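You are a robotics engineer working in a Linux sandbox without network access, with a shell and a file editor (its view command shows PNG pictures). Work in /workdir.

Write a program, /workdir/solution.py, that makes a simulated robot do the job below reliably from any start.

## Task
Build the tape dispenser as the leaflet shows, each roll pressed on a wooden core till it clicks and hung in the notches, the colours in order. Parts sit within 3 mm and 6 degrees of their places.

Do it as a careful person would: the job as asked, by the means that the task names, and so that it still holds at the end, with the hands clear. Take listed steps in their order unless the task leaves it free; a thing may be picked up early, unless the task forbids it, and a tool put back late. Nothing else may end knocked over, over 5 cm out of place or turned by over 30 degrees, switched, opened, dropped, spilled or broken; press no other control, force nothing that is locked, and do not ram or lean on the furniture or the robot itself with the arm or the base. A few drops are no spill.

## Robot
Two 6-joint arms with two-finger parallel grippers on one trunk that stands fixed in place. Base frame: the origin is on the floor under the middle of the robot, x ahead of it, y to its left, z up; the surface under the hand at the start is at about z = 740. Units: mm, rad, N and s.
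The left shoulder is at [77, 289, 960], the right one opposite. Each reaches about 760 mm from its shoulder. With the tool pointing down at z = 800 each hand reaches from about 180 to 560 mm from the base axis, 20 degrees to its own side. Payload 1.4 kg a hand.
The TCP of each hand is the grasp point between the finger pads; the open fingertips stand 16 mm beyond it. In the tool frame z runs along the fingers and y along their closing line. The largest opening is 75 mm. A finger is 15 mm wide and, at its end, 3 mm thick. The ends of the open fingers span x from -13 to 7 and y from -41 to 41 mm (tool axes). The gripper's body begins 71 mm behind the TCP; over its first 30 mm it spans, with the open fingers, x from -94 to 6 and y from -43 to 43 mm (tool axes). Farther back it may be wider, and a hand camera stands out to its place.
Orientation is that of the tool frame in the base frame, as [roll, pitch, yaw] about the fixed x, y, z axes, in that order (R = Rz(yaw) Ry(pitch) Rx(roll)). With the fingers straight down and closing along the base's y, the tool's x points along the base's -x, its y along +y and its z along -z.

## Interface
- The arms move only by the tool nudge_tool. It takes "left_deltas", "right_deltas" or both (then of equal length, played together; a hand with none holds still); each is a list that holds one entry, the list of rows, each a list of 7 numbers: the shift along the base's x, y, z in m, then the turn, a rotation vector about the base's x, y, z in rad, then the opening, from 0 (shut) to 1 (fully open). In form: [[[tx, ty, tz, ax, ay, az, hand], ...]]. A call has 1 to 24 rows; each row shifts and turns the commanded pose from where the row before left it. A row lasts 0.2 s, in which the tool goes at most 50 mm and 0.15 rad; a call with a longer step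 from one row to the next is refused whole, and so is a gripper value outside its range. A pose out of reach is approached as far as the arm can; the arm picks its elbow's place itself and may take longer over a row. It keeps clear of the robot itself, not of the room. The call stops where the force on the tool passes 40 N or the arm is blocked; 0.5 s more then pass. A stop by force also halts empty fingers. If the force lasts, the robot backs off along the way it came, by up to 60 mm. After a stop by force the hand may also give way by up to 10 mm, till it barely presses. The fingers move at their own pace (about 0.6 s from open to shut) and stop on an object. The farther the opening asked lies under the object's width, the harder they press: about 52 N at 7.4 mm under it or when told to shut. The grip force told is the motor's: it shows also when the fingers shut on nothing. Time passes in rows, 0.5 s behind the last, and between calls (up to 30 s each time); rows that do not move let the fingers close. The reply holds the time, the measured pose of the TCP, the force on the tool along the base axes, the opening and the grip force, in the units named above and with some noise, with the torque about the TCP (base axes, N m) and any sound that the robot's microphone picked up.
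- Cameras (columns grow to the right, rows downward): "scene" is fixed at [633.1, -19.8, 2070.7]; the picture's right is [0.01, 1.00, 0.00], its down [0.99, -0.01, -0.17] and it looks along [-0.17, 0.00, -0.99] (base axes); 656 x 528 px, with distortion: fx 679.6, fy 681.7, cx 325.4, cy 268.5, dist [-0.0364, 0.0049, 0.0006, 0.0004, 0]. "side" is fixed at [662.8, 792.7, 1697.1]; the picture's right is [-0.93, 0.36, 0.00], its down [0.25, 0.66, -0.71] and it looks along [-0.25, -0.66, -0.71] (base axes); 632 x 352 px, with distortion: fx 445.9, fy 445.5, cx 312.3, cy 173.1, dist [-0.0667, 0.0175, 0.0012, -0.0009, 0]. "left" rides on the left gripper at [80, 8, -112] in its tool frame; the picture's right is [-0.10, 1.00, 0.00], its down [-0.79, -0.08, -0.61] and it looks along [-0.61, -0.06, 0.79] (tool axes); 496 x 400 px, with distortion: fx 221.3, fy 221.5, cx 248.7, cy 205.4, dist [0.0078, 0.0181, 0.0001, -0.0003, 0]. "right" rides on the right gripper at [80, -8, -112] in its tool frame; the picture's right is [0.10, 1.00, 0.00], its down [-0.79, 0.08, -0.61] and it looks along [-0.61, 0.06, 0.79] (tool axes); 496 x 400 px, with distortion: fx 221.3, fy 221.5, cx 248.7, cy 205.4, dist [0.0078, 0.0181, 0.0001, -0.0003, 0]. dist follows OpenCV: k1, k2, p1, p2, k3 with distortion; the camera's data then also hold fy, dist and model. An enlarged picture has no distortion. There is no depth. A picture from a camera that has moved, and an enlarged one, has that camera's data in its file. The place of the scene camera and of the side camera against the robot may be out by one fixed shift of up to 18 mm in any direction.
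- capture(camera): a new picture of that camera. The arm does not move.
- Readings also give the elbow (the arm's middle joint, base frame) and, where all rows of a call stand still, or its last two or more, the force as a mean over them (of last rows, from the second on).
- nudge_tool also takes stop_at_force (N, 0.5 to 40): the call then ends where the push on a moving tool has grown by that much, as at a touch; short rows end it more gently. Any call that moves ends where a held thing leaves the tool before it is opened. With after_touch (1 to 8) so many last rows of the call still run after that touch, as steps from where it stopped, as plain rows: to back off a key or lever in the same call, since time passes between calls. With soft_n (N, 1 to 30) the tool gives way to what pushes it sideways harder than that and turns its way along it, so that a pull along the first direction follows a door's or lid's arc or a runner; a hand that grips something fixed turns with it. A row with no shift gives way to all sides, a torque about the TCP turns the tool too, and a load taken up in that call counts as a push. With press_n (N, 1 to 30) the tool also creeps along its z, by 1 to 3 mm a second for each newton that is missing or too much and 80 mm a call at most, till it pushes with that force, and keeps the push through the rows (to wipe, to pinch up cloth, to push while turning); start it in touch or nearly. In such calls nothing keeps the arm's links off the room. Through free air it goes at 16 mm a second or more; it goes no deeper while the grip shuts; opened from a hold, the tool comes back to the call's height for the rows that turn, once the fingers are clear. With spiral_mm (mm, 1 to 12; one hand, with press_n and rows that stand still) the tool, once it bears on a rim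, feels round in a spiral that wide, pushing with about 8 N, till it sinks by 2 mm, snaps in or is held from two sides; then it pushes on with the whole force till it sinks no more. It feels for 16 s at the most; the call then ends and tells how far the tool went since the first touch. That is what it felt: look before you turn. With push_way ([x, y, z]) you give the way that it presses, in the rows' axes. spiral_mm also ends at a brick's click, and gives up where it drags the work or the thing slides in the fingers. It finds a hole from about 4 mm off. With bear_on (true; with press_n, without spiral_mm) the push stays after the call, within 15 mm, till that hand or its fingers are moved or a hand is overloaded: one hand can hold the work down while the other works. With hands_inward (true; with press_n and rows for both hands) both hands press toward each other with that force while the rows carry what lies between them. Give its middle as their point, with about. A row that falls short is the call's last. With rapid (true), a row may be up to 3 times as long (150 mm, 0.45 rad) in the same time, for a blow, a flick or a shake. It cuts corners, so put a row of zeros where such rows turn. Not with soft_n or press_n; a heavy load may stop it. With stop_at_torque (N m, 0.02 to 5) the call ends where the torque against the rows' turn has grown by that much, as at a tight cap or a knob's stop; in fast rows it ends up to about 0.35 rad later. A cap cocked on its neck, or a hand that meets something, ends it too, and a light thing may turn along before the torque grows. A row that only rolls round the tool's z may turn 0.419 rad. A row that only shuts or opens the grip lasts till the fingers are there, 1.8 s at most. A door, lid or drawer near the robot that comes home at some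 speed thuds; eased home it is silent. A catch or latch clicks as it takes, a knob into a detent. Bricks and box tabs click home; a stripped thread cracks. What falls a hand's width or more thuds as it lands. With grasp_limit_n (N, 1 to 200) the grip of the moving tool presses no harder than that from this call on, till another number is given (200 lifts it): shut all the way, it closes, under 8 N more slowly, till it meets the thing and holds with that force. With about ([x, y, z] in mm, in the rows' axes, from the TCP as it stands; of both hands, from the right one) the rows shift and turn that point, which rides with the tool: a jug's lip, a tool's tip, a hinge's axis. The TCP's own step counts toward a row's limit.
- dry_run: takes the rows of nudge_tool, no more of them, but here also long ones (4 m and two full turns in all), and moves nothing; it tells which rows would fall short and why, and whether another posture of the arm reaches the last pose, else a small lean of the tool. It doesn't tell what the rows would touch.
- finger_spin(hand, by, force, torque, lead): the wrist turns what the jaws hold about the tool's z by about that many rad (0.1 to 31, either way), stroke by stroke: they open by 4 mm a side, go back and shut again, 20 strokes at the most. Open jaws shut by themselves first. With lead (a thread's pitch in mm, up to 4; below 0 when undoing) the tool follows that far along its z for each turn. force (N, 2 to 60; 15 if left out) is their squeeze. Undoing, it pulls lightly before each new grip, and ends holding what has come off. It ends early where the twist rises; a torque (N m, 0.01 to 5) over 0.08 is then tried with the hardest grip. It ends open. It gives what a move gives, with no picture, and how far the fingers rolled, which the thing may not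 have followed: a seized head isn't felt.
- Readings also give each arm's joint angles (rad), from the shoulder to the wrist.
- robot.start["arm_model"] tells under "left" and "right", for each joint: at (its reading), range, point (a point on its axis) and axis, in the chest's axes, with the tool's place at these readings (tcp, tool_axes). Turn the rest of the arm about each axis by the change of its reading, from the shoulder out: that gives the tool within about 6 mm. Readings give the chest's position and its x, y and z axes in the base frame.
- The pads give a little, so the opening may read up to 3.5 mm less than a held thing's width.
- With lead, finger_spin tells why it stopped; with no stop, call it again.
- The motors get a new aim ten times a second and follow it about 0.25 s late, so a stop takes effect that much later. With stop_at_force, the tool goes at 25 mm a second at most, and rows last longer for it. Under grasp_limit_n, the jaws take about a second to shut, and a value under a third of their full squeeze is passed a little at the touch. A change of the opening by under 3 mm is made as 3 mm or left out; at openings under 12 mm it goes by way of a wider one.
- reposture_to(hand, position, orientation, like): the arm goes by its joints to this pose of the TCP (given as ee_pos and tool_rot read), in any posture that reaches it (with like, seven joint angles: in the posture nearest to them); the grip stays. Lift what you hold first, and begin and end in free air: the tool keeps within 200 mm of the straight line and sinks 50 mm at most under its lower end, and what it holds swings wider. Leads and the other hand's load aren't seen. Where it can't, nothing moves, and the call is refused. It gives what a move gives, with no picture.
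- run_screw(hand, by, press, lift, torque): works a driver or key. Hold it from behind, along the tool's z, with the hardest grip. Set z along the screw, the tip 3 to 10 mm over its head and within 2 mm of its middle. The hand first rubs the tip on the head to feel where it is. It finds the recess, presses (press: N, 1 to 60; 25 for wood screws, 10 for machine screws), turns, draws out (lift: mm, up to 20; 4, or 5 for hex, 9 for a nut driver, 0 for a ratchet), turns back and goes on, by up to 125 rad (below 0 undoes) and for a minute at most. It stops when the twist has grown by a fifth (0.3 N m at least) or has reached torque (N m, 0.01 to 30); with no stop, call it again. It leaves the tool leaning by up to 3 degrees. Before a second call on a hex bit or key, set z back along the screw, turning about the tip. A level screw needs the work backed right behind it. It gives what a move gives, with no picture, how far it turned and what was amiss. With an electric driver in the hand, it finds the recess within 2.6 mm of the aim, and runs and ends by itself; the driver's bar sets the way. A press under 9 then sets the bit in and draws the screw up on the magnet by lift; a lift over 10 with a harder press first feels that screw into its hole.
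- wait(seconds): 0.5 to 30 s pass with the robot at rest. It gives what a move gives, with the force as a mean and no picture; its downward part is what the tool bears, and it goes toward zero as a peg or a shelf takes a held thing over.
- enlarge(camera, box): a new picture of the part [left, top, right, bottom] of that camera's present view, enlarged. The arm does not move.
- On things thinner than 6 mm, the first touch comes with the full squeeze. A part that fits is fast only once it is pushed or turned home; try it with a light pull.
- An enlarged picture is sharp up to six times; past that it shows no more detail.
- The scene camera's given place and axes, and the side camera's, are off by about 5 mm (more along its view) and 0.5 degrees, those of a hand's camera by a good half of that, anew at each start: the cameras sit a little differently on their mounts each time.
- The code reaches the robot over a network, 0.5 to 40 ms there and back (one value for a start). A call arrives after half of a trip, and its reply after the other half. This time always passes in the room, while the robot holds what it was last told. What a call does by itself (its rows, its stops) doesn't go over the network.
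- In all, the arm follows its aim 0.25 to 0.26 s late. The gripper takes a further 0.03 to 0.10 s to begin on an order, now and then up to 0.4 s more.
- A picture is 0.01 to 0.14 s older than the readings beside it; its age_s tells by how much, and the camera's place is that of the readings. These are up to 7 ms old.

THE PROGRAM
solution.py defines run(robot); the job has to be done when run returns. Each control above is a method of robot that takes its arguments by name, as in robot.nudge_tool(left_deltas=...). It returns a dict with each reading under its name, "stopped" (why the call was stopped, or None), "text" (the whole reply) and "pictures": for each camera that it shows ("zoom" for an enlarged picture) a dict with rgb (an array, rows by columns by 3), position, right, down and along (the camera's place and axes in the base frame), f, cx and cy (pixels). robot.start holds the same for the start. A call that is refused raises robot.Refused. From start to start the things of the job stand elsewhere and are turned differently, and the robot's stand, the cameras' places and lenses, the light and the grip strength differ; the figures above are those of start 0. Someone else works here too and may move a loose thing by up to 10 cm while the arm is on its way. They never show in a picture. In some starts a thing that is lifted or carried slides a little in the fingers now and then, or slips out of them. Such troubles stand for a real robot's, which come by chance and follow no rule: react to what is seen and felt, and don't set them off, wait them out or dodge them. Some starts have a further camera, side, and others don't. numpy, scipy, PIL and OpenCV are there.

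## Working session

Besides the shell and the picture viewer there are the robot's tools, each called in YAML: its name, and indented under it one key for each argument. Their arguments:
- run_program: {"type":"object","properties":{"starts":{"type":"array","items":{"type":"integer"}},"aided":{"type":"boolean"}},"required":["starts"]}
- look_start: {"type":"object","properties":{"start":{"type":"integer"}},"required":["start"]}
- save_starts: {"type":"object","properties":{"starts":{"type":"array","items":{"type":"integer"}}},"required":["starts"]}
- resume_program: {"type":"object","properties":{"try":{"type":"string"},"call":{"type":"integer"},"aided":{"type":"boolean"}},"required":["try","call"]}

Start 0 reads:
time_s: 0.0
left_ee_pos: [314.6, 108.8, 958.0]
left_tool_rot: [-3.129, 0.002, 3.136]
left_contact_force: [-0.6, -0.7, 0.6]
left_wrist_torque: [-0.01, 0.0, 0.0]
left_grip_width: 74.9
left_finger_force: 0.1
left_joint angles: [0.565, 0.311, 0.0, 1.552, 1.271, 1.56, 0.562]
left_elbow: [145.1, 245.9, 1210.9]
right_ee_pos: [299.9, -139.0, 1002.3]
right_tool_rot: [-3.138, -0.019, -3.135]
right_contact_force: [0.5, 0.8, 0.2]
right_wrist_torque: [-0.01, 0.0, 0.01]
right_grip_width: 74.9
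right_finger_force: 0.0
right_joint angles: [0.513, 0.229, 0.0, 1.485, 1.447, 1.564, 0.506]
right_elbow: [129.1, -260.9, 1217.0]
chest position: [0.0, 0.0, 960.1]
chest axes: [[1.0, 0.0, 0.0], [0.0, 1.0, 0.0], [0.0, 0.0, 1.0]]
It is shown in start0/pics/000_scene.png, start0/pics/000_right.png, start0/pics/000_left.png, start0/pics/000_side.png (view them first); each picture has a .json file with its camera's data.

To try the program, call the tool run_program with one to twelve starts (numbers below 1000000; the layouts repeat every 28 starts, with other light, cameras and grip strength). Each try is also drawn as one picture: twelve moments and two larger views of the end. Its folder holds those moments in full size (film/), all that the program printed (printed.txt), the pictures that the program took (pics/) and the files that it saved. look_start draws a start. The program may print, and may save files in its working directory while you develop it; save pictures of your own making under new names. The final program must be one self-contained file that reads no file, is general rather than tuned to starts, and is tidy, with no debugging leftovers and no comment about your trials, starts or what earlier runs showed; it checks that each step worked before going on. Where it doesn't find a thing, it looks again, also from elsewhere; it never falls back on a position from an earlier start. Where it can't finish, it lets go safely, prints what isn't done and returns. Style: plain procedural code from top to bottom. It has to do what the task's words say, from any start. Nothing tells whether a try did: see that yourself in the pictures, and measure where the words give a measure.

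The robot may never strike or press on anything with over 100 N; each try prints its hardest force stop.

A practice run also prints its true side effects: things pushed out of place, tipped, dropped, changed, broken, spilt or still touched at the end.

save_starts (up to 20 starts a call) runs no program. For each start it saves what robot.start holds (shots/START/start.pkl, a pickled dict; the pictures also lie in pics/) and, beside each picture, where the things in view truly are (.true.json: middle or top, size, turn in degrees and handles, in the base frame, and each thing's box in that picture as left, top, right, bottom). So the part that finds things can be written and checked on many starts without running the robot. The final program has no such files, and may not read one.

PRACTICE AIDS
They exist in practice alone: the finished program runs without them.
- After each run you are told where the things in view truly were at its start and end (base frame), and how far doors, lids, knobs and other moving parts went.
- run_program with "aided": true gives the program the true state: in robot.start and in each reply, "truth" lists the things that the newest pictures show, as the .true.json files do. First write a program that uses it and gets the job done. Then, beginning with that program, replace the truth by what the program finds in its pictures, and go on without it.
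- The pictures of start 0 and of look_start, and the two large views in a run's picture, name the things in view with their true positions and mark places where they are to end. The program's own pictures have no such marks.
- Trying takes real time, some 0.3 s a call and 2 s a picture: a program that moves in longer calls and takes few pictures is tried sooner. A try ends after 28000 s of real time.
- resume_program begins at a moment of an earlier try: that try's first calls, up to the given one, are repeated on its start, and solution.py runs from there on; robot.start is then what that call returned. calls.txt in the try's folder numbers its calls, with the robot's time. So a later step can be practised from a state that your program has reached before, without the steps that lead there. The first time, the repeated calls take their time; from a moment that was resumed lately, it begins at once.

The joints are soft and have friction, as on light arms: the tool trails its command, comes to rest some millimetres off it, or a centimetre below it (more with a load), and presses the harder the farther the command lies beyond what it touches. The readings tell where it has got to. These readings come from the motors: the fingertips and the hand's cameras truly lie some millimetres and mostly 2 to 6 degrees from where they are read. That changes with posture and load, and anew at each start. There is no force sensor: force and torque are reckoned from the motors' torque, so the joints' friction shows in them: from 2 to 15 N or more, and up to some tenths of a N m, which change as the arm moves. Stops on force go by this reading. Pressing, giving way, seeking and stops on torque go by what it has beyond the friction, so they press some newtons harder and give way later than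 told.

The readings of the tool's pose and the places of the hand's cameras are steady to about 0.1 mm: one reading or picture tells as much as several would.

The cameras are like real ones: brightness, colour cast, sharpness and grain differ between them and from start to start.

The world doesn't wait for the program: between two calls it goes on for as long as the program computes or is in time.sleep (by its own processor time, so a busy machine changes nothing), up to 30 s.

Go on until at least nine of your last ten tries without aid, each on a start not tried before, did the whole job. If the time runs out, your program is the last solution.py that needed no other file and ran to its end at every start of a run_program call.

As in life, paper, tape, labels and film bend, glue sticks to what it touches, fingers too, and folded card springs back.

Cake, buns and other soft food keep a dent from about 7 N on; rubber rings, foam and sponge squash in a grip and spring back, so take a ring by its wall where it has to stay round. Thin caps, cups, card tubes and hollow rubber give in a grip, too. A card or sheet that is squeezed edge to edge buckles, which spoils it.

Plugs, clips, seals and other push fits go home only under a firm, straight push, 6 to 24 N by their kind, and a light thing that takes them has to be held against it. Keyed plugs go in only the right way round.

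```bash
cd /workdir; ls -laR . | head -60; cat start0/pics/*.json; nproc; free -g; python3 -V
```

```text
.:
total 16
drwxr-xr-x  4 agent agent 4096 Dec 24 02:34 .
drwxr-xr-x 22 root  root  4096 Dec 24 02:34 ..
drwxr-xr-x  2 agent agent 4096 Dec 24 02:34 pics
drwxr-xr-x  3 agent agent 4096 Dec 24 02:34 start0

./pics:
total 8
drwxr-xr-x 2 agent agent 4096 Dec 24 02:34 .
drwxr-xr-x 4 agent agent 4096 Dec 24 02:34 ..

./start0:
total 12
drwxr-xr-x 3 agent agent 4096 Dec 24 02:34 .
drwxr-xr-x 4 agent agent 4096 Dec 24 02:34 ..
drwxr-xr-x 2 agent agent 4096 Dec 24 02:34 pics

./start0/pics:
total 1600
drwxr-xr-x 2 agent agent   4096 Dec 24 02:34 .
drwxr-xr-x 3 agent agent   4096 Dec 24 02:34 ..
-rw-r--r-- 1 agent agent    276 Jan  1  1970 000_left.json
-rw-r--r-- 1 agent agent 333597 Jan  1  1970 000_left.png
-rw-r--r-- 1 agent agent    275 Jan  1  1970 000_right.json
-rw-r--r-- 1 agent agent 339491 Jan  1  1970 000_right.png
-rw-r--r-- 1 agent agent    269 Jan  1  1970 000_scene.json
-rw-r--r-- 1 agent agent 626146 Jan  1  1970 000_scene.png
-rw-r--r-- 1 agent agent    275 Jan  1  1970 000_side.json
-rw-r--r-- 1 agent agent 310374 Jan  1  1970 000_side.png
{"position": [233.0, 118.1, 1069.2], "right": [0.1019, 0.9947, -0.0123], "down": [0.7849, -0.0728, 0.6154], "along": [0.6112, -0.0724, -0.7881], "f": 221.3, "cx": 248.7, "cy": 205.4, "fy": 221.5, "dist": [0.0078, 0.0181, 0.0001, -0.0003, 0], "model": "radial", "age_s": 0.046}{"position": [222.6, -148.4, 1113.8], "right": [-0.1042, 0.9946, -0.0013], "down": [0.798, 0.0844, 0.5967], "along": [0.5937, 0.0611, -0.8024], "f": 221.3, "cx": 248.7, "cy": 205.4, "fy": 221.5, "dist": [0.0078, 0.0181, 0.0001, -0.0003, 0], "model": "radial", "age_s": 0.013}{"position": [633.1, -19.8, 2070.7], "right": [0.0065, 1.0, 0.0], "down": [0.9861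, -0.0064, -0.1658], "along": [-0.1658, 0.0011, -0.9862], "f": 679.6, "cx": 325.4, "cy": 268.5, "fy": 681.7, "dist": [-0.0364, 0.0049, 0.0006, 0.0004, 0], "model": "radial", "age_s": 0.02}{"position": [662.8, 792.7, 1697.1], "right": [-0.9331, 0.3595, 0.0], "down": [0.2541, 0.6596, -0.7074], "along": [-0.2543, -0.6601, -0.7068], "f": 445.9, "cx": 312.3, "cy": 173.1, "fy": 445.5, "dist": [-0.0667, 0.0175, 0.0012, -0.0009, 0], "model": "radial", "age_s": 0.017}2
               total        used        free      shared  buff/cache   available
Mem:               3           0           3           0           0           3
Swap:              0           0           0
Python 3.13.15
```

View /workdir/start0/pics/000_scene.png

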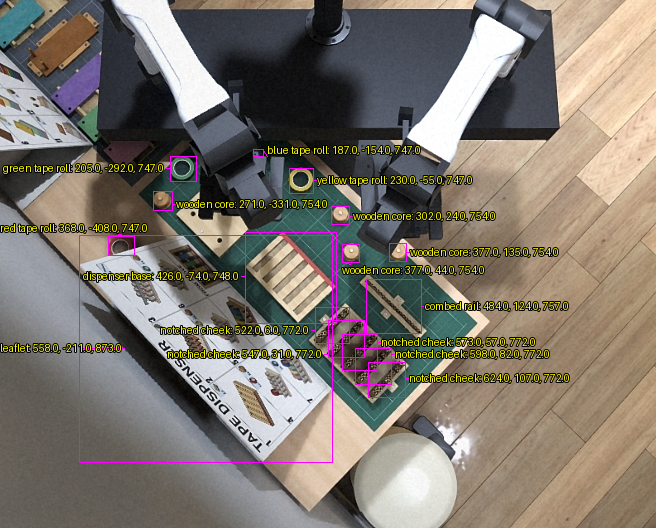

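View /workdir/start0/pics/000_right.png

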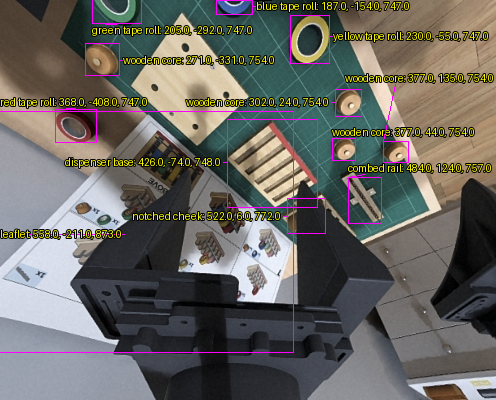

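View /workdir/start0/pics/000_left.png

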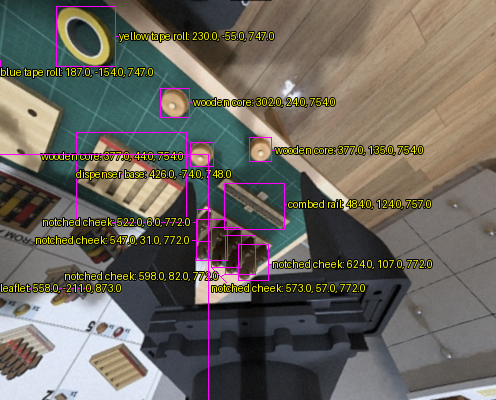

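View /workdir/start0/pics/000_side.png

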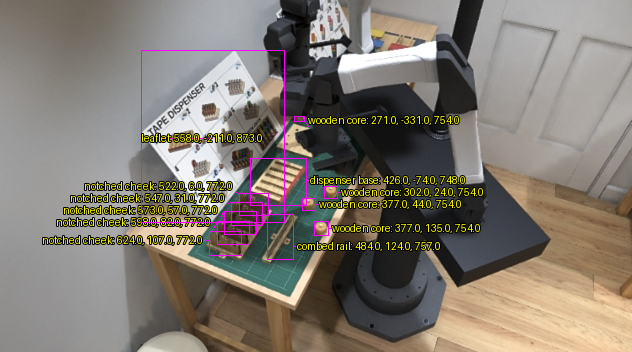

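save_starts:
  starts: [0,1,2,3,4,5,6,7,8,9,10,11,12,13]

```text
shots/0: start.pkl, pics/000_scene.true.json, pics/000_right.true.json, pics/000_left.true.json, pics/000_side.true.json
shots/1: start.pkl, pics/000_scene.true.json, pics/000_right.true.json, pics/000_left.true.json, pics/000_side.true.json
shots/2: start.pkl, pics/000_scene.true.json, pics/000_right.true.json, pics/000_left.true.json, pics/000_side.true.json
shots/3: start.pkl, pics/000_scene.true.json, pics/000_right.true.json, pics/000_left.true.json, pics/000_side.true.json
shots/4: start.pkl, pics/000_scene.true.json, pics/000_right.true.json, pics/000_left.true.json, pics/000_side.true.json
shots/5: start.pkl, pics/000_scene.true.json, pics/000_right.true.json, pics/000_left.true.json, pics/000_side.true.json
shots/6: start.pkl, pics/000_scene.true.json, pics/000_right.true.json, pics/000_left.true.json, pics/000_side.true.json
shots/7: start.pkl, pics/000_scene.true.json, pics/000_right.true.json, pics/000_left.true.json, pics/000_side.true.json
shots/8: start.pkl, pics/000_scene.true.json, pics/000_right.true.json, pics/000_left.true.json, pics/000_side.true.json
shots/9: start.pkl, pics/000_scene.true.json, pics/000_right.true.json, pics/000_left.true.json, pics/000_side.true.json
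shots/10: start.pkl, pics/000_scene.true.json, pics/000_right.true.json, pics/000_left.true.json, pics/000_side.true.json
shots/11: start.pkl, pics/000_scene.true.json, pics/000_right.true.json, pics/000_left.true.json, pics/000_side.true.json
shots/12: start.pkl, pics/000_scene.true.json, pics/000_right.true.json, pics/000_left.true.json, pics/000_side.true.json
shots/13: start.pkl, pics/000_scene.true.json, pics/000_right.true.json, pics/000_left.true.json, pics/000_side.true.json
```

save_starts:
  starts: [14,15,16,17,18,19,20,21,22,23,24,25,26,27]

```text
shots/14: start.pkl, pics/000_scene.true.json, pics/000_right.true.json, pics/000_left.true.json, pics/000_side.true.json
shots/15: start.pkl, pics/000_scene.true.json, pics/000_right.true.json, pics/000_left.true.json, pics/000_side.true.json
shots/16: start.pkl, pics/000_scene.true.json, pics/000_right.true.json, pics/000_left.true.json, pics/000_side.true.json
shots/17: start.pkl, pics/000_scene.true.json, pics/000_right.true.json, pics/000_left.true.json, pics/000_side.true.json
shots/18: start.pkl, pics/000_scene.true.json, pics/000_right.true.json, pics/000_left.true.json, pics/000_side.true.json
shots/19: start.pkl, pics/000_scene.true.json, pics/000_right.true.json, pics/000_left.true.json, pics/000_side.true.json
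shots/20: start.pkl, pics/000_scene.true.json, pics/000_right.true.json, pics/000_left.true.json, pics/000_side.true.json
shots/21: start.pkl, pics/000_scene.true.json, pics/000_right.true.json, pics/000_left.true.json, pics/000_side.true.json
shots/22: start.pkl, pics/000_scene.true.json, pics/000_right.true.json, pics/000_left.true.json, pics/000_side.true.json
shots/23: start.pkl, pics/000_scene.true.json, pics/000_right.true.json, pics/000_left.true.json, pics/000_side.true.json
shots/24: start.pkl, pics/000_scene.true.json, pics/000_right.true.json, pics/000_left.true.json, pics/000_side.true.json
shots/25: start.pkl, pics/000_scene.true.json, pics/000_right.true.json, pics/000_left.true.json, pics/000_side.true.json
shots/26: start.pkl, pics/000_scene.true.json, pics/000_right.true.json, pics/000_left.true.json, pics/000_side.true.json
shots/27: start.pkl, pics/000_scene.true.json, pics/000_right.true.json, pics/000_left.true.json, pics/000_side.true.json
```

```bash
cd /workdir; ls -R shots/0 shots/1; cat shots/0/pics/000_scene.true.json; python3 -c "
import pickle
d=pickle.load(open('shots/0/start.pkl','rb'))
for k,v in d.items():
    if k=='pictures':
        for c,p in v.items(): print(c,{kk:(vv if kk!='rgb' else vv.shape) for kk,vv in p.items()})
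    else: print(k,v)
"; pip list 2>/dev/null
```

```text
shots/0:
pics
start.pkl

shots/0/pics:
000_left.json
000_left.png
000_left.true.json
000_right.json
000_right.png
000_right.true.json
000_scene.json
000_scene.png
000_scene.true.json
000_side.json
000_side.png
000_side.true.json

shots/1:
pics
start.pkl

shots/1/pics:
000_left.json
000_left.png
000_left.true.json
000_right.json
000_right.png
000_right.true.json
000_scene.json
000_scene.png
000_scene.true.json
000_side.json
000_side.png
000_side.true.json
{"time_s": 0.0, "things": [{"name": "dispenser base", "centre": [426.0, -74.0, 748.0], "size": [150.0, 101.0, 16.0], "yaw": -136.0, "tilt": 0, "foot_top_z": [740.0, 756.0], "box": [245, 232, 336, 323]}, {"name": "notched cheek", "centre": [624.0, 107.0, 772.0], "size": [10.0, 84.0, 53.0], "yaw": -135.0, "tilt": 0, "foot_top_z": [746.0, 799.0], "box": [368, 362, 405, 397]}, {"name": "notched cheek", "centre": [598.0, 82.0, 772.0], "size": [10.0, 84.0, 53.0], "yaw": -135.0, "tilt": 0, "foot_top_z": [746.0, 799.0], "box": [355, 348, 391, 384]}, {"name": "notched cheek", "centre": [573.0, 57.0, 772.0], "size": [10.0, 84.0, 53.0], "yaw": -135.0, "tilt": 0, "foot_top_z": [746.0, 799.0], "box": [342, 334, 377, 370]}, {"name": "notched cheek", "centre": [547.0, 31.0, 772.0], "size": [10.0, 84.0, 53.0], "yaw": -135.0, "tilt": 0, "foot_top_z": [746.0, 799.0], "box": [328, 320, 364, 357]}, {"name": "notched cheek", "centre": [522.0, 6.0, 772.0], "size": [10.0, 84.0, 53.0], "yaw": -135.0, "tilt": 0, "foot_top_z": [746.0, 799.0], "box": [315, 307, 349, 343]}, {"name": "combed rail", "centre": [484.0, 124.0, 757.0], "size": [142.0, 3.0, 22.0], "yaw": -135.0, "tilt": 0, "foot_top_z": [746.0, 768.0], "box": [366, 279, 421, 333]}, {"name": "wooden core", "centre": [302.0, 24.0, 754.0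], "size": [35.0, 35.0, 28.0], "yaw": 118.0, "tilt": 0, "foot_top_z": [740.0, 768.0], "box": [331, 206, 349, 224]}, {"name": "wooden core", "centre": [271.0, -331.0, 754.0], "size": [35.0, 35.0, 28.0], "yaw": -2.0, "tilt": 0, "foot_top_z": [740.0, 768.0], "box": [153, 191, 172, 210]}, {"name": "wooden core", "centre": [377.0, 44.0, 754.0], "size": [35.0, 35.0, 28.0], "yaw": 98.0, "tilt": 0, "foot_top_z": [740.0, 768.0], "box": [342, 244, 359, 262]}, {"name": "wooden core", "centre": [377.0, 135.0, 754.0], "size": [35.0, 35.0, 28.0], "yaw": 51.0, "tilt": 0, "foot_top_z": [740.0, 768.0], "box": [389, 243, 406, 261]}, {"name": "red tape roll", "centre": [368.0, -408.0, 747.0], "size": [48.0, 48.0, 15.0], "yaw": 143.0, "tilt": 0, "foot_top_z": [740.0, 755.0], "box": [108, 236, 134, 255]}, {"name": "yellow tape roll", "centre": [230.0, -55.0, 747.0], "size": [48.0, 48.0, 15.0], "yaw": 105.0, "tilt": 0, "foot_top_z": [740.0, 755.0], "box": [289, 168, 313, 193]}, {"name": "green tape roll", "centre": [205.0, -292.0, 747.0], "size": [48.0, 48.0, 15.0], "yaw": -139.0, "tilt": 0, "foot_top_z": [740.0, 755.0], "box": [170, 156, 196, 181]}, {"name": "blue tape roll", "centre": [187.0, -154.0, 747.0], "size": [48.0, 48.0, 15.0], "yaw": -127.0, "tilt": 0, "foot_top_z": [740.0, 755.0], "box": [253, 149, 263, 156]}, {"name": "leaflet", "centre": [558.0, -211.0, 873.0], "size": [420.0, 193.0, 265.0], "yaw": -136.0, "tilt": 0, "foot_top_z": [740.0, 1005.0], "box": [79, 235, 332, 462]}]}stopped None
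text time_s: 0.0
left_ee_pos: [314.6, 108.8, 958.0]
left_tool_rot: [-3.129, 0.002, 3.136]
left_contact_force: [-0.6, -0.7, 0.6]
left_wrist_torque: [-0.01, 0.0, 0.0]
left_grip_width: 74.9
left_finger_force: 0.1
left_joint angles: [0.565, 0.311, 0.0, 1.552, 1.271, 1.56, 0.562]
left_elbow: [145.1, 245.9, 1210.9]
right_ee_pos: [299.9, -139.0, 1002.3]
right_tool_rot: [-3.138, -0.019, -3.135]
right_contact_force: [0.5, 0.8, 0.2]
right_wrist_torque: [-0.01, 0.0, 0.01]
right_grip_width: 74.9
right_finger_force: 0.0
right_joint angles: [0.513, 0.229, 0.0, 1.485, 1.447, 1.564, 0.506]
right_elbow: [129.1, -260.9, 1217.0]
chest position: [0.0, 0.0, 960.1]
chest axes: [[1.0, 0.0, 0.0], [0.0, 1.0, 0.0], [0.0, 0.0, 1.0]]
time_s 0.0
left_ee_pos [314.6, 108.8, 958.0]
left_tool_rot [-3.129, 0.002, 3.136]
left_contact_force [-0.6, -0.7, 0.6]
left_wrist_torque [-0.01, 0.0, 0.0]
left_grip_width 74.9
left_finger_force 0.1
left_joint angles [0.565, 0.311, 0.0, 1.552, 1.271, 1.56, 0.562]
left_elbow [145.1, 245.9, 1210.9]
right_ee_pos [299.9, -139.0, 1002.3]
right_tool_rot [-3.138, -0.019, -3.135]
right_contact_force [0.5, 0.8, 0.2]
right_wrist_torque [-0.01, 0.0, 0.01]
right_grip_width 74.9
right_finger_force 0.0
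right_joint angles [0.513, 0.229, 0.0, 1.485, 1.447, 1.564, 0.506]
right_elbow [129.1, -260.9, 1217.0]
chest position [0.0, 0.0, 960.1]
chest axes [[1.0, 0.0, 0.0], [0.0, 1.0, 0.0], [0.0, 0.0, 1.0]]
scene {'position': array([ 633.1,  -19.8, 2070.7]), 'right': array([0.0065, 1.    , 0.    ]), 'down': array([ 0.9861, -0.0064, -0.1658]), 'along': array([-0.1658,  0.0011, -0.9862]), 'f': 679.6, 'cx': 325.4, 'cy': 268.5, 'fy': 681.7, 'dist': array([-0.0364,  0.0049,  0.0006,  0.0004,  0.    ]), 'model': 'radial', 'age_s': 0.02, 'rgb': (528, 656, 3)}
right {'position': array([ 222.6, -148.4, 1113.8]), 'right': array([-0.1042,  0.9946, -0.0013]), 'down': array([0.798 , 0.0844, 0.5967]), 'along': array([ 0.5937,  0.0611, -0.8024]), 'f': 221.3, 'cx': 248.7, 'cy': 205.4, 'fy': 221.5, 'dist': array([ 0.0078,  0.0181,  0.0001, -0.0003,  0.    ]), 'model': 'radial', 'age_s': 0.013, 'rgb': (400, 496, 3)}
left {'position': array([ 233. ,  118.1, 1069.2]), 'right': array([ 0.1019,  0.9947, -0.0123]), 'down': array([ 0.7849, -0.0728,  0.6154]), 'along': array([ 0.6112, -0.0724, -0.7881]), 'f': 221.3, 'cx': 248.7, 'cy': 205.4, 'fy': 221.5, 'dist': array([ 0.0078,  0.0181,  0.0001, -0.0003,  0.    ]), 'model': 'radial', 'age_s': 0.046, 'rgb': (400, 496, 3)}
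side {'position': array([ 662.8,  792.7, 1697.1]), 'right': array([-0.9331,  0.3595,  0.    ]), 'down': array([ 0.2541,  0.6596, -0.7074]), 'along': array([-0.2543, -0.6601, -0.7068]), 'f': 445.9, 'cx': 312.3, 'cy': 173.1, 'fy': 445.5, 'dist': array([-0.0667,  0.0175,  0.0012, -0.0009,  0.    ]), 'model': 'radial', 'age_s': 0.017, 'rgb': (352, 632, 3)}
arm_model {'left': {'at': [0.56549, 0.31084, 0.0, 1.55125, 1.2713, 1.56102, 0.56112], 'range': [[-2.58309, 3.01942], [-1.53589, 2.05949], [0.0, 0.0], [0.03491, 3.05433], [-1.53589, 1.53589], [0.03491, 3.10669], [-2.05949, 2.05949]], 'point': [[60.0, 300.0, -40.9], [76.9, 289.3, 0.0], [76.9, 289.3, 0.0], [145.1, 246.0, 251.3], [357.7, 111.0, 238.5], [391.6, 89.5, 164.8], [358.3, 110.2, 129.2]], 'axis': [[0.0, 0.0, -1.0], [0.5359, 0.8443, 0.0], [0.0, 0.0, 0.0], [0.5359, 0.8443, 0.0], [0.5359, 0.8443, 0.0], [0.8443, -0.5358, 0.0083], [-0.0018, 0.0127, 0.9999]], 'slides': [False, False, False, False, False, False, False], 'tcp': [314.6, 108.8, -1.9], 'tool_axes': [[-1.0, 0.0044, -0.0018], [0.0044, 0.9999, -0.0127], [0.0018, -0.0127, -0.9999]]}, 'right': {'at': [0.51295, 0.22794, 0.0, 1.4858, 1.44635, 1.56364, 0.50615], 'range': [[-2.58309, 3.01942], [-1.53589, 2.05949], [0.0, 0.0], [0.03491, 3.05433], [-1.53589, 1.53589], [0.03491, 3.10669], [-2.05949, 2.05949]], 'point': [[60.0, -300.0, -40.9], [77.4, -290.2, 0.0], [77.4, -290.2, 0.0], [129.4, -260.9, 257.2], [348.2, -137.7, 281.6], [381.4, -119.0, 206.9], [346.3, -138.5, 172.3]], 'axis': [[0.0, 0.0, 1.0], [-0.4907, 0.8713, 0.0], [0.0, 0.0, 0.0], [-0.4907, 0.8713, 0.0], [-0.4907, 0.8713, 0.0], [-0.8712, -0.4906, 0.0187], [-0.0198, -0.0029, -0.9998]], 'slides': [False, False, False, False, False, False, False], 'tcp': [299.7, -139.2, 42.2], 'tool_axes': [[-0.9998, -0.0067, 0.0199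], [-0.0067, 1.0, -0.0028], [-0.0198, -0.0029, -0.9998]]}}
```

```bash
cd /workdir; mkdir -p tmp; python3 -c "
import pickle,numpy as np,cv2
ims=[]
for s in range(28):
    d=pickle.load(open(f'shots/{s}/start.pkl','rb'))
    im=d['pictures']['scene']['rgb']
    print(s,list(d['pictures']),im.shape,d['pictures']['scene']['position'],d['pictures']['scene']['f'],d['pictures']['left']['rgb'].shape,d['pictures']['left']['f'],d['left_ee_pos'],d['right_ee_pos'])
    im=cv2.resize(im,(656,528)).copy()
    cv2.putText(im,str(s),(10,30),0,1,(255,0,0),2)
    ims.append(im)
for k in range(0,28,6):
    g=ims[k:k+6]
    while len(g)<6: g.append(np.zeros_like(g[0]))
    cv2.imwrite(f'tmp/m{k//6}.png',np.vstack([np.hstack(g[:3]),np.hstack(g[3:])])[...,::-1])
"
python3 -c "
import json
for s in range(28):
    th={}
    import glob
    for f in glob.glob(f'shots/{s}/pics/*.true.json'):
        for t in json.load(open(f))['things']:
            th[(t['name'],tuple(t['centre']))]=t
    print('---',s)
    for k in sorted(th):
        t=th[k]; print('  ',t['name'],t['centre'],t['size'],t['yaw'],t['tilt'])
" > tmp/truths.txt; head -120 tmp/truths.txt; python3 -c "import scipy,cv2,numpy;print(scipy.__version__,cv2.__version__,numpy.__version__)"; which gcc g++; python3 -c "import matplotlib"; python3 -c "import numba"
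```

```text
0 ['scene', 'right', 'left', 'side'] (528, 656, 3) [ 633.1  -19.8 2070.7] 679.6 (400, 496, 3) 221.3 [314.6, 108.8, 958.0] [299.9, -139.0, 1002.3]
1 ['scene', 'right', 'left', 'side'] (528, 656, 3) [ 508.8  569.6 1563.1] 679.6 (400, 496, 3) 221.3 [284.1, 427.0, 1000.0] [297.4, -151.5, 1007.6]
2 ['scene', 'right', 'left', 'side'] (528, 656, 3) [ 854.8  324.  1516.6] 640.3 (400, 496, 3) 221.3 [307.7, 127.2, 958.6] [302.3, -141.0, 994.0]
3 ['scene', 'right', 'left', 'side'] (528, 656, 3) [ 627.7  405.7 1487.8] 679.6 (400, 496, 3) 221.3 [259.7, 87.0, 987.4] [335.3, -207.6, 957.3]
4 ['scene', 'right', 'left', 'side'] (528, 656, 3) [ 656.9  988.1 1490.8] 679.6 (400, 496, 3) 221.3 [252.7, 107.7, 1012.7] [338.2, -203.8, 958.4]
5 ['scene', 'right', 'left', 'side'] (528, 656, 3) [ 518.5  813.5 1756.5] 679.6 (400, 496, 3) 221.3 [312.4, 115.4, 957.7] [352.7, -176.3, 957.2]
6 ['scene', 'right', 'left', 'side'] (528, 656, 3) [ 634.4 -830.4 1380.3] 588.2 (400, 496, 3) 221.3 [297.5, 150.6, 1025.2] [331.1, -517.6, 957.0]
7 ['scene', 'right', 'left', 'side'] (528, 656, 3) [ 567.2  886.4 1745.8] 679.6 (400, 496, 3) 221.3 [296.3, 155.0, 1020.7] [261.7, -74.0, 1000.6]
8 ['scene', 'right', 'left', 'side'] (528, 656, 3) [ 566.4  933.2 1576.6] 679.6 (400, 496, 3) 221.3 [305.2, 132.5, 957.3] [340.3, -198.5, 957.2]
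9 ['scene', 'right', 'left', 'side'] (528, 656, 3) [ 665.3  663.6 1470.5] 622.0 (400, 496, 3) 221.3 [284.0, 175.4, 1025.9] [258.2, -86.0, 1018.9]
10 ['scene', 'right', 'left', 'side'] (528, 656, 3) [ 610.8 -654.7 1563.8] 614.6 (400, 496, 3) 221.3 [370.0, 230.0, 957.1] [347.0, -491.8, 957.3]
11 ['scene', 'right', 'left', 'side'] (528, 656, 3) [1109.4  446.5 1820.4] 679.6 (400, 496, 3) 221.3 [345.1, 242.0, 998.8] [300.4, -396.4, 955.0]
12 ['scene', 'right', 'left', 'side'] (528, 656, 3) [ 531.  -642.8 1577.3] 573.3 (400, 496, 3) 221.3 [280.9, 182.1, 1016.3] [275.3, -445.9, 957.1]
13 ['scene', 'right', 'left', 'side'] (528, 656, 3) [ 446.5 -686.5 1491. ] 622.9 (400, 496, 3) 221.3 [311.1, 245.3, 985.2] [285.2, -429.1, 998.2]
14 ['scene', 'right', 'left', 'side'] (528, 656, 3) [ 542.9  717.1 1900.8] 679.6 (400, 496, 3) 221.3 [273.5, 447.3, 992.0] [337.2, -203.3, 957.8]
15 ['scene', 'right', 'left', 'side'] (528, 656, 3) [ 681.2 1392.5 1673.9] 679.6 (400, 496, 3) 221.3 [374.4, 197.0, 958.6] [325.0, -82.2, 958.9]
16 ['scene', 'right', 'left', 'side'] (528, 656, 3) [ 604.4  769.4 1441.4] 641.8 (400, 496, 3) 221.3 [230.7, 497.4, 1009.6] [317.1, -101.6, 958.4]
17 ['scene', 'right', 'left', 'side'] (528, 656, 3) [ 637.4  544.4 1349.3] 666.2 (400, 496, 3) 221.3 [323.7, 88.7, 958.4] [324.7, -224.2, 958.4]
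18 ['scene', 'right', 'left', 'side'] (528, 656, 3) [ 738.6 1032.7 1538.5] 679.6 (400, 496, 3) 221.3 [350.3, 179.6, 957.3] [314.6, -111.1, 957.5]
19 ['scene', 'right', 'left', 'side'] (528, 656, 3) [-140.7  -56.1 1506.3] 676.4 (400, 496, 3) 221.3 [317.5, 108.6, 958.2] [334.7, -209.4, 958.1]
20 ['scene', 'right', 'left', 'side'] (528, 656, 3) [1142.9  470.1 1606.9] 679.6 (400, 496, 3) 221.3 [325.0, 74.3, 959.2] [330.0, -215.7, 992.8]
21 ['scene', 'right', 'left', 'side'] (528, 656, 3) [ 616.9  720.3 1471.8] 638.5 (400, 496, 3) 221.3 [240.5, 488.6, 978.9] [283.1, -432.4, 955.2]
22 ['scene', 'right', 'left', 'side'] (528, 656, 3) [1042.2  280.3 1857.3] 679.6 (400, 496, 3) 221.3 [335.6, 208.5, 958.1] [319.6, -97.3, 958.6]
23 ['scene', 'right', 'left', 'side'] (528, 656, 3) [1064.   534.6 1719.2] 679.6 (400, 496, 3) 221.3 [313.6, 111.5, 957.9] [355.0, -174.1, 957.5]
24 ['scene', 'right', 'left', 'side'] (528, 656, 3) [ 597.   627.9 1519.7] 679.6 (400, 496, 3) 221.3 [278.3, 441.2, 988.9] [292.5, -161.3, 1023.1]
25 ['scene', 'right', 'left', 'side'] (528, 656, 3) [ 639.4  873.7 1758.6] 679.6 (400, 496, 3) 221.3 [276.9, 441.3, 997.3] [302.3, -140.0, 1021.2]
26 ['scene', 'right', 'left', 'side'] (528, 656, 3) [ 646.   659.  1344.7] 679.6 (400, 496, 3) 221.3 [310.1, 123.6, 959.6] [312.6, -121.5, 991.6]
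27 ['scene', 'right', 'left', 'side'] (528, 656, 3) [-469.3 1301.  1793.2] 679.6 (400, 496, 3) 221.3 [245.3, 342.4, 956.1] [274.1, 5.0, 957.8]
--- 0
   blue tape roll [187.0, -154.0, 747.0] [48.0, 48.0, 15.0] -127.0 0
   combed rail [484.0, 124.0, 757.0] [142.0, 3.0, 22.0] -135.0 0
   dispenser base [426.0, -74.0, 748.0] [150.0, 101.0, 16.0] -136.0 0
   green tape roll [205.0, -292.0, 747.0] [48.0, 48.0, 15.0] -139.0 0
   leaflet [558.0, -211.0, 873.0] [420.0, 193.0, 265.0] -136.0 0
   notched cheek [522.0, 6.0, 772.0] [10.0, 84.0, 53.0] -135.0 0
   notched cheek [547.0, 31.0, 772.0] [10.0, 84.0, 53.0] -135.0 0
   notched cheek [573.0, 57.0, 772.0] [10.0, 84.0, 53.0] -135.0 0
   notched cheek [598.0, 82.0, 772.0] [10.0, 84.0, 53.0] -135.0 0
   notched cheek [624.0, 107.0, 772.0] [10.0, 84.0, 53.0] -135.0 0
   red tape roll [368.0, -408.0, 747.0] [48.0, 48.0, 15.0] 143.0 0
   wooden core [271.0, -331.0, 754.0] [35.0, 35.0, 28.0] -2.0 0
   wooden core [302.0, 24.0, 754.0] [35.0, 35.0, 28.0] 118.0 0
   wooden core [377.0, 44.0, 754.0] [35.0, 35.0, 28.0] 98.0 0
   wooden core [377.0, 135.0, 754.0] [35.0, 35.0, 28.0] 51.0 0
   yellow tape roll [230.0, -55.0, 747.0] [48.0, 48.0, 15.0] 105.0 0
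--- 1
   blue tape roll [431.0, -18.0, 747.0] [48.0, 48.0, 15.0] -145.0 0
   combed rail [555.0, 53.0, 757.0] [142.0, 3.0, 22.0] -135.0 0
   dispenser base [491.0, -152.0, 748.0] [150.0, 101.0, 16.0] -135.0 0
   green tape roll [255.0, -364.0, 747.0] [48.0, 48.0, 15.0] -109.0 0
   leaflet [665.0, -227.0, 873.0] [420.0, 193.0, 265.0] -133.0 0
   notched cheek [593.0, -65.0, 772.0] [10.0, 84.0, 53.0] -135.0 0
   notched cheek [618.0, -40.0, 772.0] [10.0, 84.0, 53.0] -135.0 0
   notched cheek [643.0, -14.0, 772.0] [10.0, 84.0, 53.0] -135.0 0
   notched cheek [669.0, 11.0, 772.0] [10.0, 84.0, 53.0] -135.0 0
   notched cheek [694.0, 37.0, 772.0] [10.0, 84.0, 53.0] -135.0 0
   red tape roll [322.0, -445.0, 747.0] [48.0, 48.0, 15.0] -75.0 0
   wooden core [319.0, -288.0, 761.0] [35.0, 35.0, 28.0] -135.0 0
   wooden core [370.0, -339.0, 761.0] [35.0, 35.0, 28.0] -135.0 0
   wooden core [394.0, -121.0, 754.0] [35.0, 35.0, 28.0] -136.0 0
   wooden core [459.0, -419.0, 754.0] [35.0, 35.0, 28.0] 142.0 0
   yellow tape roll [335.0, -82.0, 747.0] [48.0, 48.0, 15.0] 62.0 0
--- 2
   blue tape roll [299.0, -101.0, 747.0] [48.0, 48.0, 15.0] -139.0 0
   combed rail [555.0, 124.0, 757.0] [142.0, 3.0, 22.0] -135.0 0
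   dispenser base [486.0, -37.0, 748.0] [150.0, 101.0, 16.0] -66.0 0
   green tape roll [224.0, -220.0, 747.0] [48.0, 48.0, 15.0] -119.0 0
   notched cheek [593.0, 6.0, 772.0] [10.0, 84.0, 53.0] -135.0 0
   notched cheek [618.0, 31.0, 772.0] [10.0, 84.0, 53.0] -135.0 0
   notched cheek [643.0, 57.0, 772.0] [10.0, 84.0, 53.0] -135.0 0
   notched cheek [669.0, 82.0, 772.0] [10.0, 84.0, 53.0] -135.0 0
   notched cheek [694.0, 107.0, 772.0] [10.0, 84.0, 53.0] -135.0 0
   pink paper block [232.0, -404.0, 755.0] [56.0, 78.0, 3.0] -136.0 0
   red tape roll [287.0, -319.0, 747.0] [48.0, 48.0, 15.0] -106.0 0
   wooden core [364.0, -399.0, 754.0] [35.0, 35.0, 28.0] -12.0 0
   wooden core [370.0, -268.0, 761.0] [35.0, 35.0, 28.0] -135.0 0
   wooden core [383.0, -123.0, 756.0] [35.0, 35.0, 28.0] 85.0 28
   wooden core [424.0, -214.0, 761.0] [35.0, 35.0, 28.0] -135.0 0
   yellow tape roll [344.0, 24.0, 747.0] [48.0, 48.0, 15.0] 73.0 0
--- 3
   blue tape roll [221.0, -208.0, 747.0] [48.0, 48.0, 15.0] -115.0 0
   combed rail [555.0, 53.0, 757.0] [142.0, 3.0, 22.0] -135.0 0
   dispenser base [497.0, -149.0, 748.0] [150.0, 101.0, 16.0] -138.0 0
   green tape roll [261.0, -330.0, 747.0] [48.0, 48.0, 15.0] -160.0 0
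   leaflet [623.0, -283.0, 873.0] [420.0, 193.0, 265.0] -135.0 0
   notched cheek [593.0, -65.0, 772.0] [10.0, 84.0, 53.0] -135.0 0
   notched cheek [618.0, -40.0, 772.0] [10.0, 84.0, 53.0] -135.0 0
   notched cheek [643.0, -14.0, 772.0] [10.0, 84.0, 53.0] -135.0 0
   notched cheek [669.0, 11.0, 772.0] [10.0, 84.0, 53.0] -135.0 0
   notched cheek [694.0, 37.0, 772.0] [10.0, 84.0, 53.0] -135.0 0
   red tape roll [301.0, -416.0, 747.0] [48.0, 48.0, 15.0] 3.0 0
   wooden core [278.0, -150.0, 754.0] [35.0, 35.0, 28.0] -42.0 0
   wooden core [298.0, -82.0, 754.0] [35.0, 35.0, 28.0] 162.0 0
   wooden core [358.0, -129.0, 754.0] [35.0, 35.0, 28.0] -78.0 0
   wooden core [430.0, -453.0, 754.0] [35.0, 35.0, 28.0] 8.0 0
   yellow tape roll [423.0, -20.0, 747.0] [48.0, 48.0, 15.0] -98.0 0
--- 4
   blue tape roll [207.0, -141.0, 747.0] [48.0, 48.0, 15.0] -105.0 0
   combed rail [555.0, 124.0, 757.0] [142.0, 3.0, 22.0] -135.0 0
   dispenser base [451.0, -63.0, 748.0] [150.0, 101.0, 16.0] 146.0 0
   green tape roll [233.0, -267.0, 747.0] [48.0, 48.0, 15.0] -135.0 0
   notched cheek [593.0, 6.0, 772.0] [10.0, 84.0, 53.0] -135.0 0
   notched cheek [618.0, 31.0, 772.0] [10.0, 84.0, 53.0] -135.0 0
   notched cheek [643.0, 57.0, 772.0] [10.0, 84.0, 53.0] -135.0 0
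   notched cheek [669.0, 82.0, 772.0] [10.0, 84.0, 53.0] -135.0 0
   notched cheek [694.0, 107.0, 772.0] [10.0, 84.0, 53.0] -135.0 0
   pink paper block [232.0, -404.0, 755.0] [56.0, 78.0, 3.0] -136.0 0
   red tape roll [281.0, -339.0, 747.0] [48.0, 48.0, 15.0] -127.0 0
   wooden core [249.0, -81.0, 754.0] [35.0, 35.0, 28.0] 171.0 0
   wooden core [297.0, -190.0, 756.0] [35.0, 35.0, 28.0] -140.0 30
   wooden core [404.0, -393.0, 754.0] [35.0, 35.0, 28.0] -53.0 0
   wooden core [450.0, -438.0, 754.0] [35.0, 35.0, 28.0] 75.0 0
   yellow tape roll [325.0, -113.0, 747.0] [48.0, 48.0, 15.0] -134.0 0
--- 5
   blue tape roll [296.0, -21.0, 747.0] [48.0, 48.0, 15.0] -4.0 0
   combed rail [555.0, 124.0, 757.0] [142.0, 3.0, 22.0] -135.0 0
   dispenser base [497.0, -88.0, 748.0] [150.0, 101.0, 16.0] -146.0 0
   green tape roll [209.0, -203.0, 747.0] [48.0, 48.0, 15.0] -120.0 0
   leaflet [638.0, -198.0, 873.0] [420.0, 193.0, 265.0] -136.0 0
   notched cheek [593.0, 6.0, 772.0] [10.0, 84.0, 53.0] -135.0 0
   notched cheek [618.0, 31.0, 772.0] [10.0, 84.0, 53.0] -135.0 0
   notched cheek [643.0, 57.0, 772.0] [10.0, 84.0, 53.0] -135.0 0
   notched cheek [669.0, 82.0, 772.0] [10.0, 84.0, 53.0] -135.0 0
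   notched cheek [694.0, 107.0, 772.0] [10.0, 84.0, 53.0] -135.0 0
   red tape roll [458.0, -433.0, 747.0] [48.0, 48.0, 15.0] -61.0 0
   wooden core [347.0, -95.0, 754.0] [35.0, 35.0, 28.0] -152.0 0
   wooden core [355.0, -307.0, 755.0] [35.0, 35.0, 28.0] 157.0 25
   wooden core [424.0, -214.0, 761.0] [35.0, 35.0, 28.0] -135.0 0
   wooden core [454.0, 65.0, 754.0] [35.0, 35.0, 28.0] 180.0 0
   yellow tape roll [404.0, -16.0, 747.0] [48.0, 48.0, 15.0] -170.0 0
--- 6
   blue tape roll [358.0, -273.0, 747.0] [48.0, 48.0, 15.0] -125.0 0
   combed rail [405.0, 130.0, 757.0] [142.0, 3.0, 22.0] -90.0 0
   dispenser base [505.0, -60.0, 748.0] [150.0, 101.0, 16.0] -90.0 0
   front cover [397.0, -554.0, 755.0] [56.0, 70.0, 2.0] -89.0 0
   green tape roll [676.0, -376.0, 747.0] [48.0, 48.0, 15.0] -156.0 0
   notched cheek [515.0, 73.0, 772.0] [10.0, 84.0, 53.0] -90.0 0
   notched cheek [515.0, 109.0, 772.0] [10.0, 84.0, 53.0] -90.0 0
   notched cheek [515.0, 145.0, 772.0] [10.0, 84.0, 53.0] -90.0 0
   notched cheek [515.0, 181.0, 772.0] [10.0, 84.0, 53.0] -90.0 0
   notched cheek [515.0, 217.0, 772.0] [10.0, 84.0, 53.0] -90.0 0
   red tape roll [408.0, -83.0, 747.0] [48.0, 48.0, 15.0] 84.0 0
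   wooden core [331.0, 91.0, 754.0] [35.0, 35.0, 28.0] -62.0 0
   wooden core [356.0, -1.0, 754.0] [35.0, 35.0, 28.0] -81.0 0
   wooden core [462.0, -167.0, 756.0] [35.0, 35.0, 28.0] -24.0 28
   wooden core [518.0, -371.0, 754.0] [35.0, 35.0, 28.0] 131.0 0
   yellow tape roll [373.0, -194.0, 747.0] [48.0, 48.0, 15.0] -19.0 0
--- 7
1.16.1 4.12.0 2.3.5which: no gcc in (/usr/local/sbin:/usr/local/bin:/usr/sbin:/usr/bin:/sbin:/bin)
which: no g++ in (/usr/local/sbin:/usr/local/bin:/usr/sbin:/usr/bin:/sbin:/bin)
Traceback (most recent call last):
  File "<string>", line 1, in <module>
    import matplotlib
ModuleNotFoundError: No module named 'matplotlib'
Traceback (most recent call last):
  File "<string>", line 1, in <module>
    import numba
ModuleNotFoundError: No module named 'numba'
```

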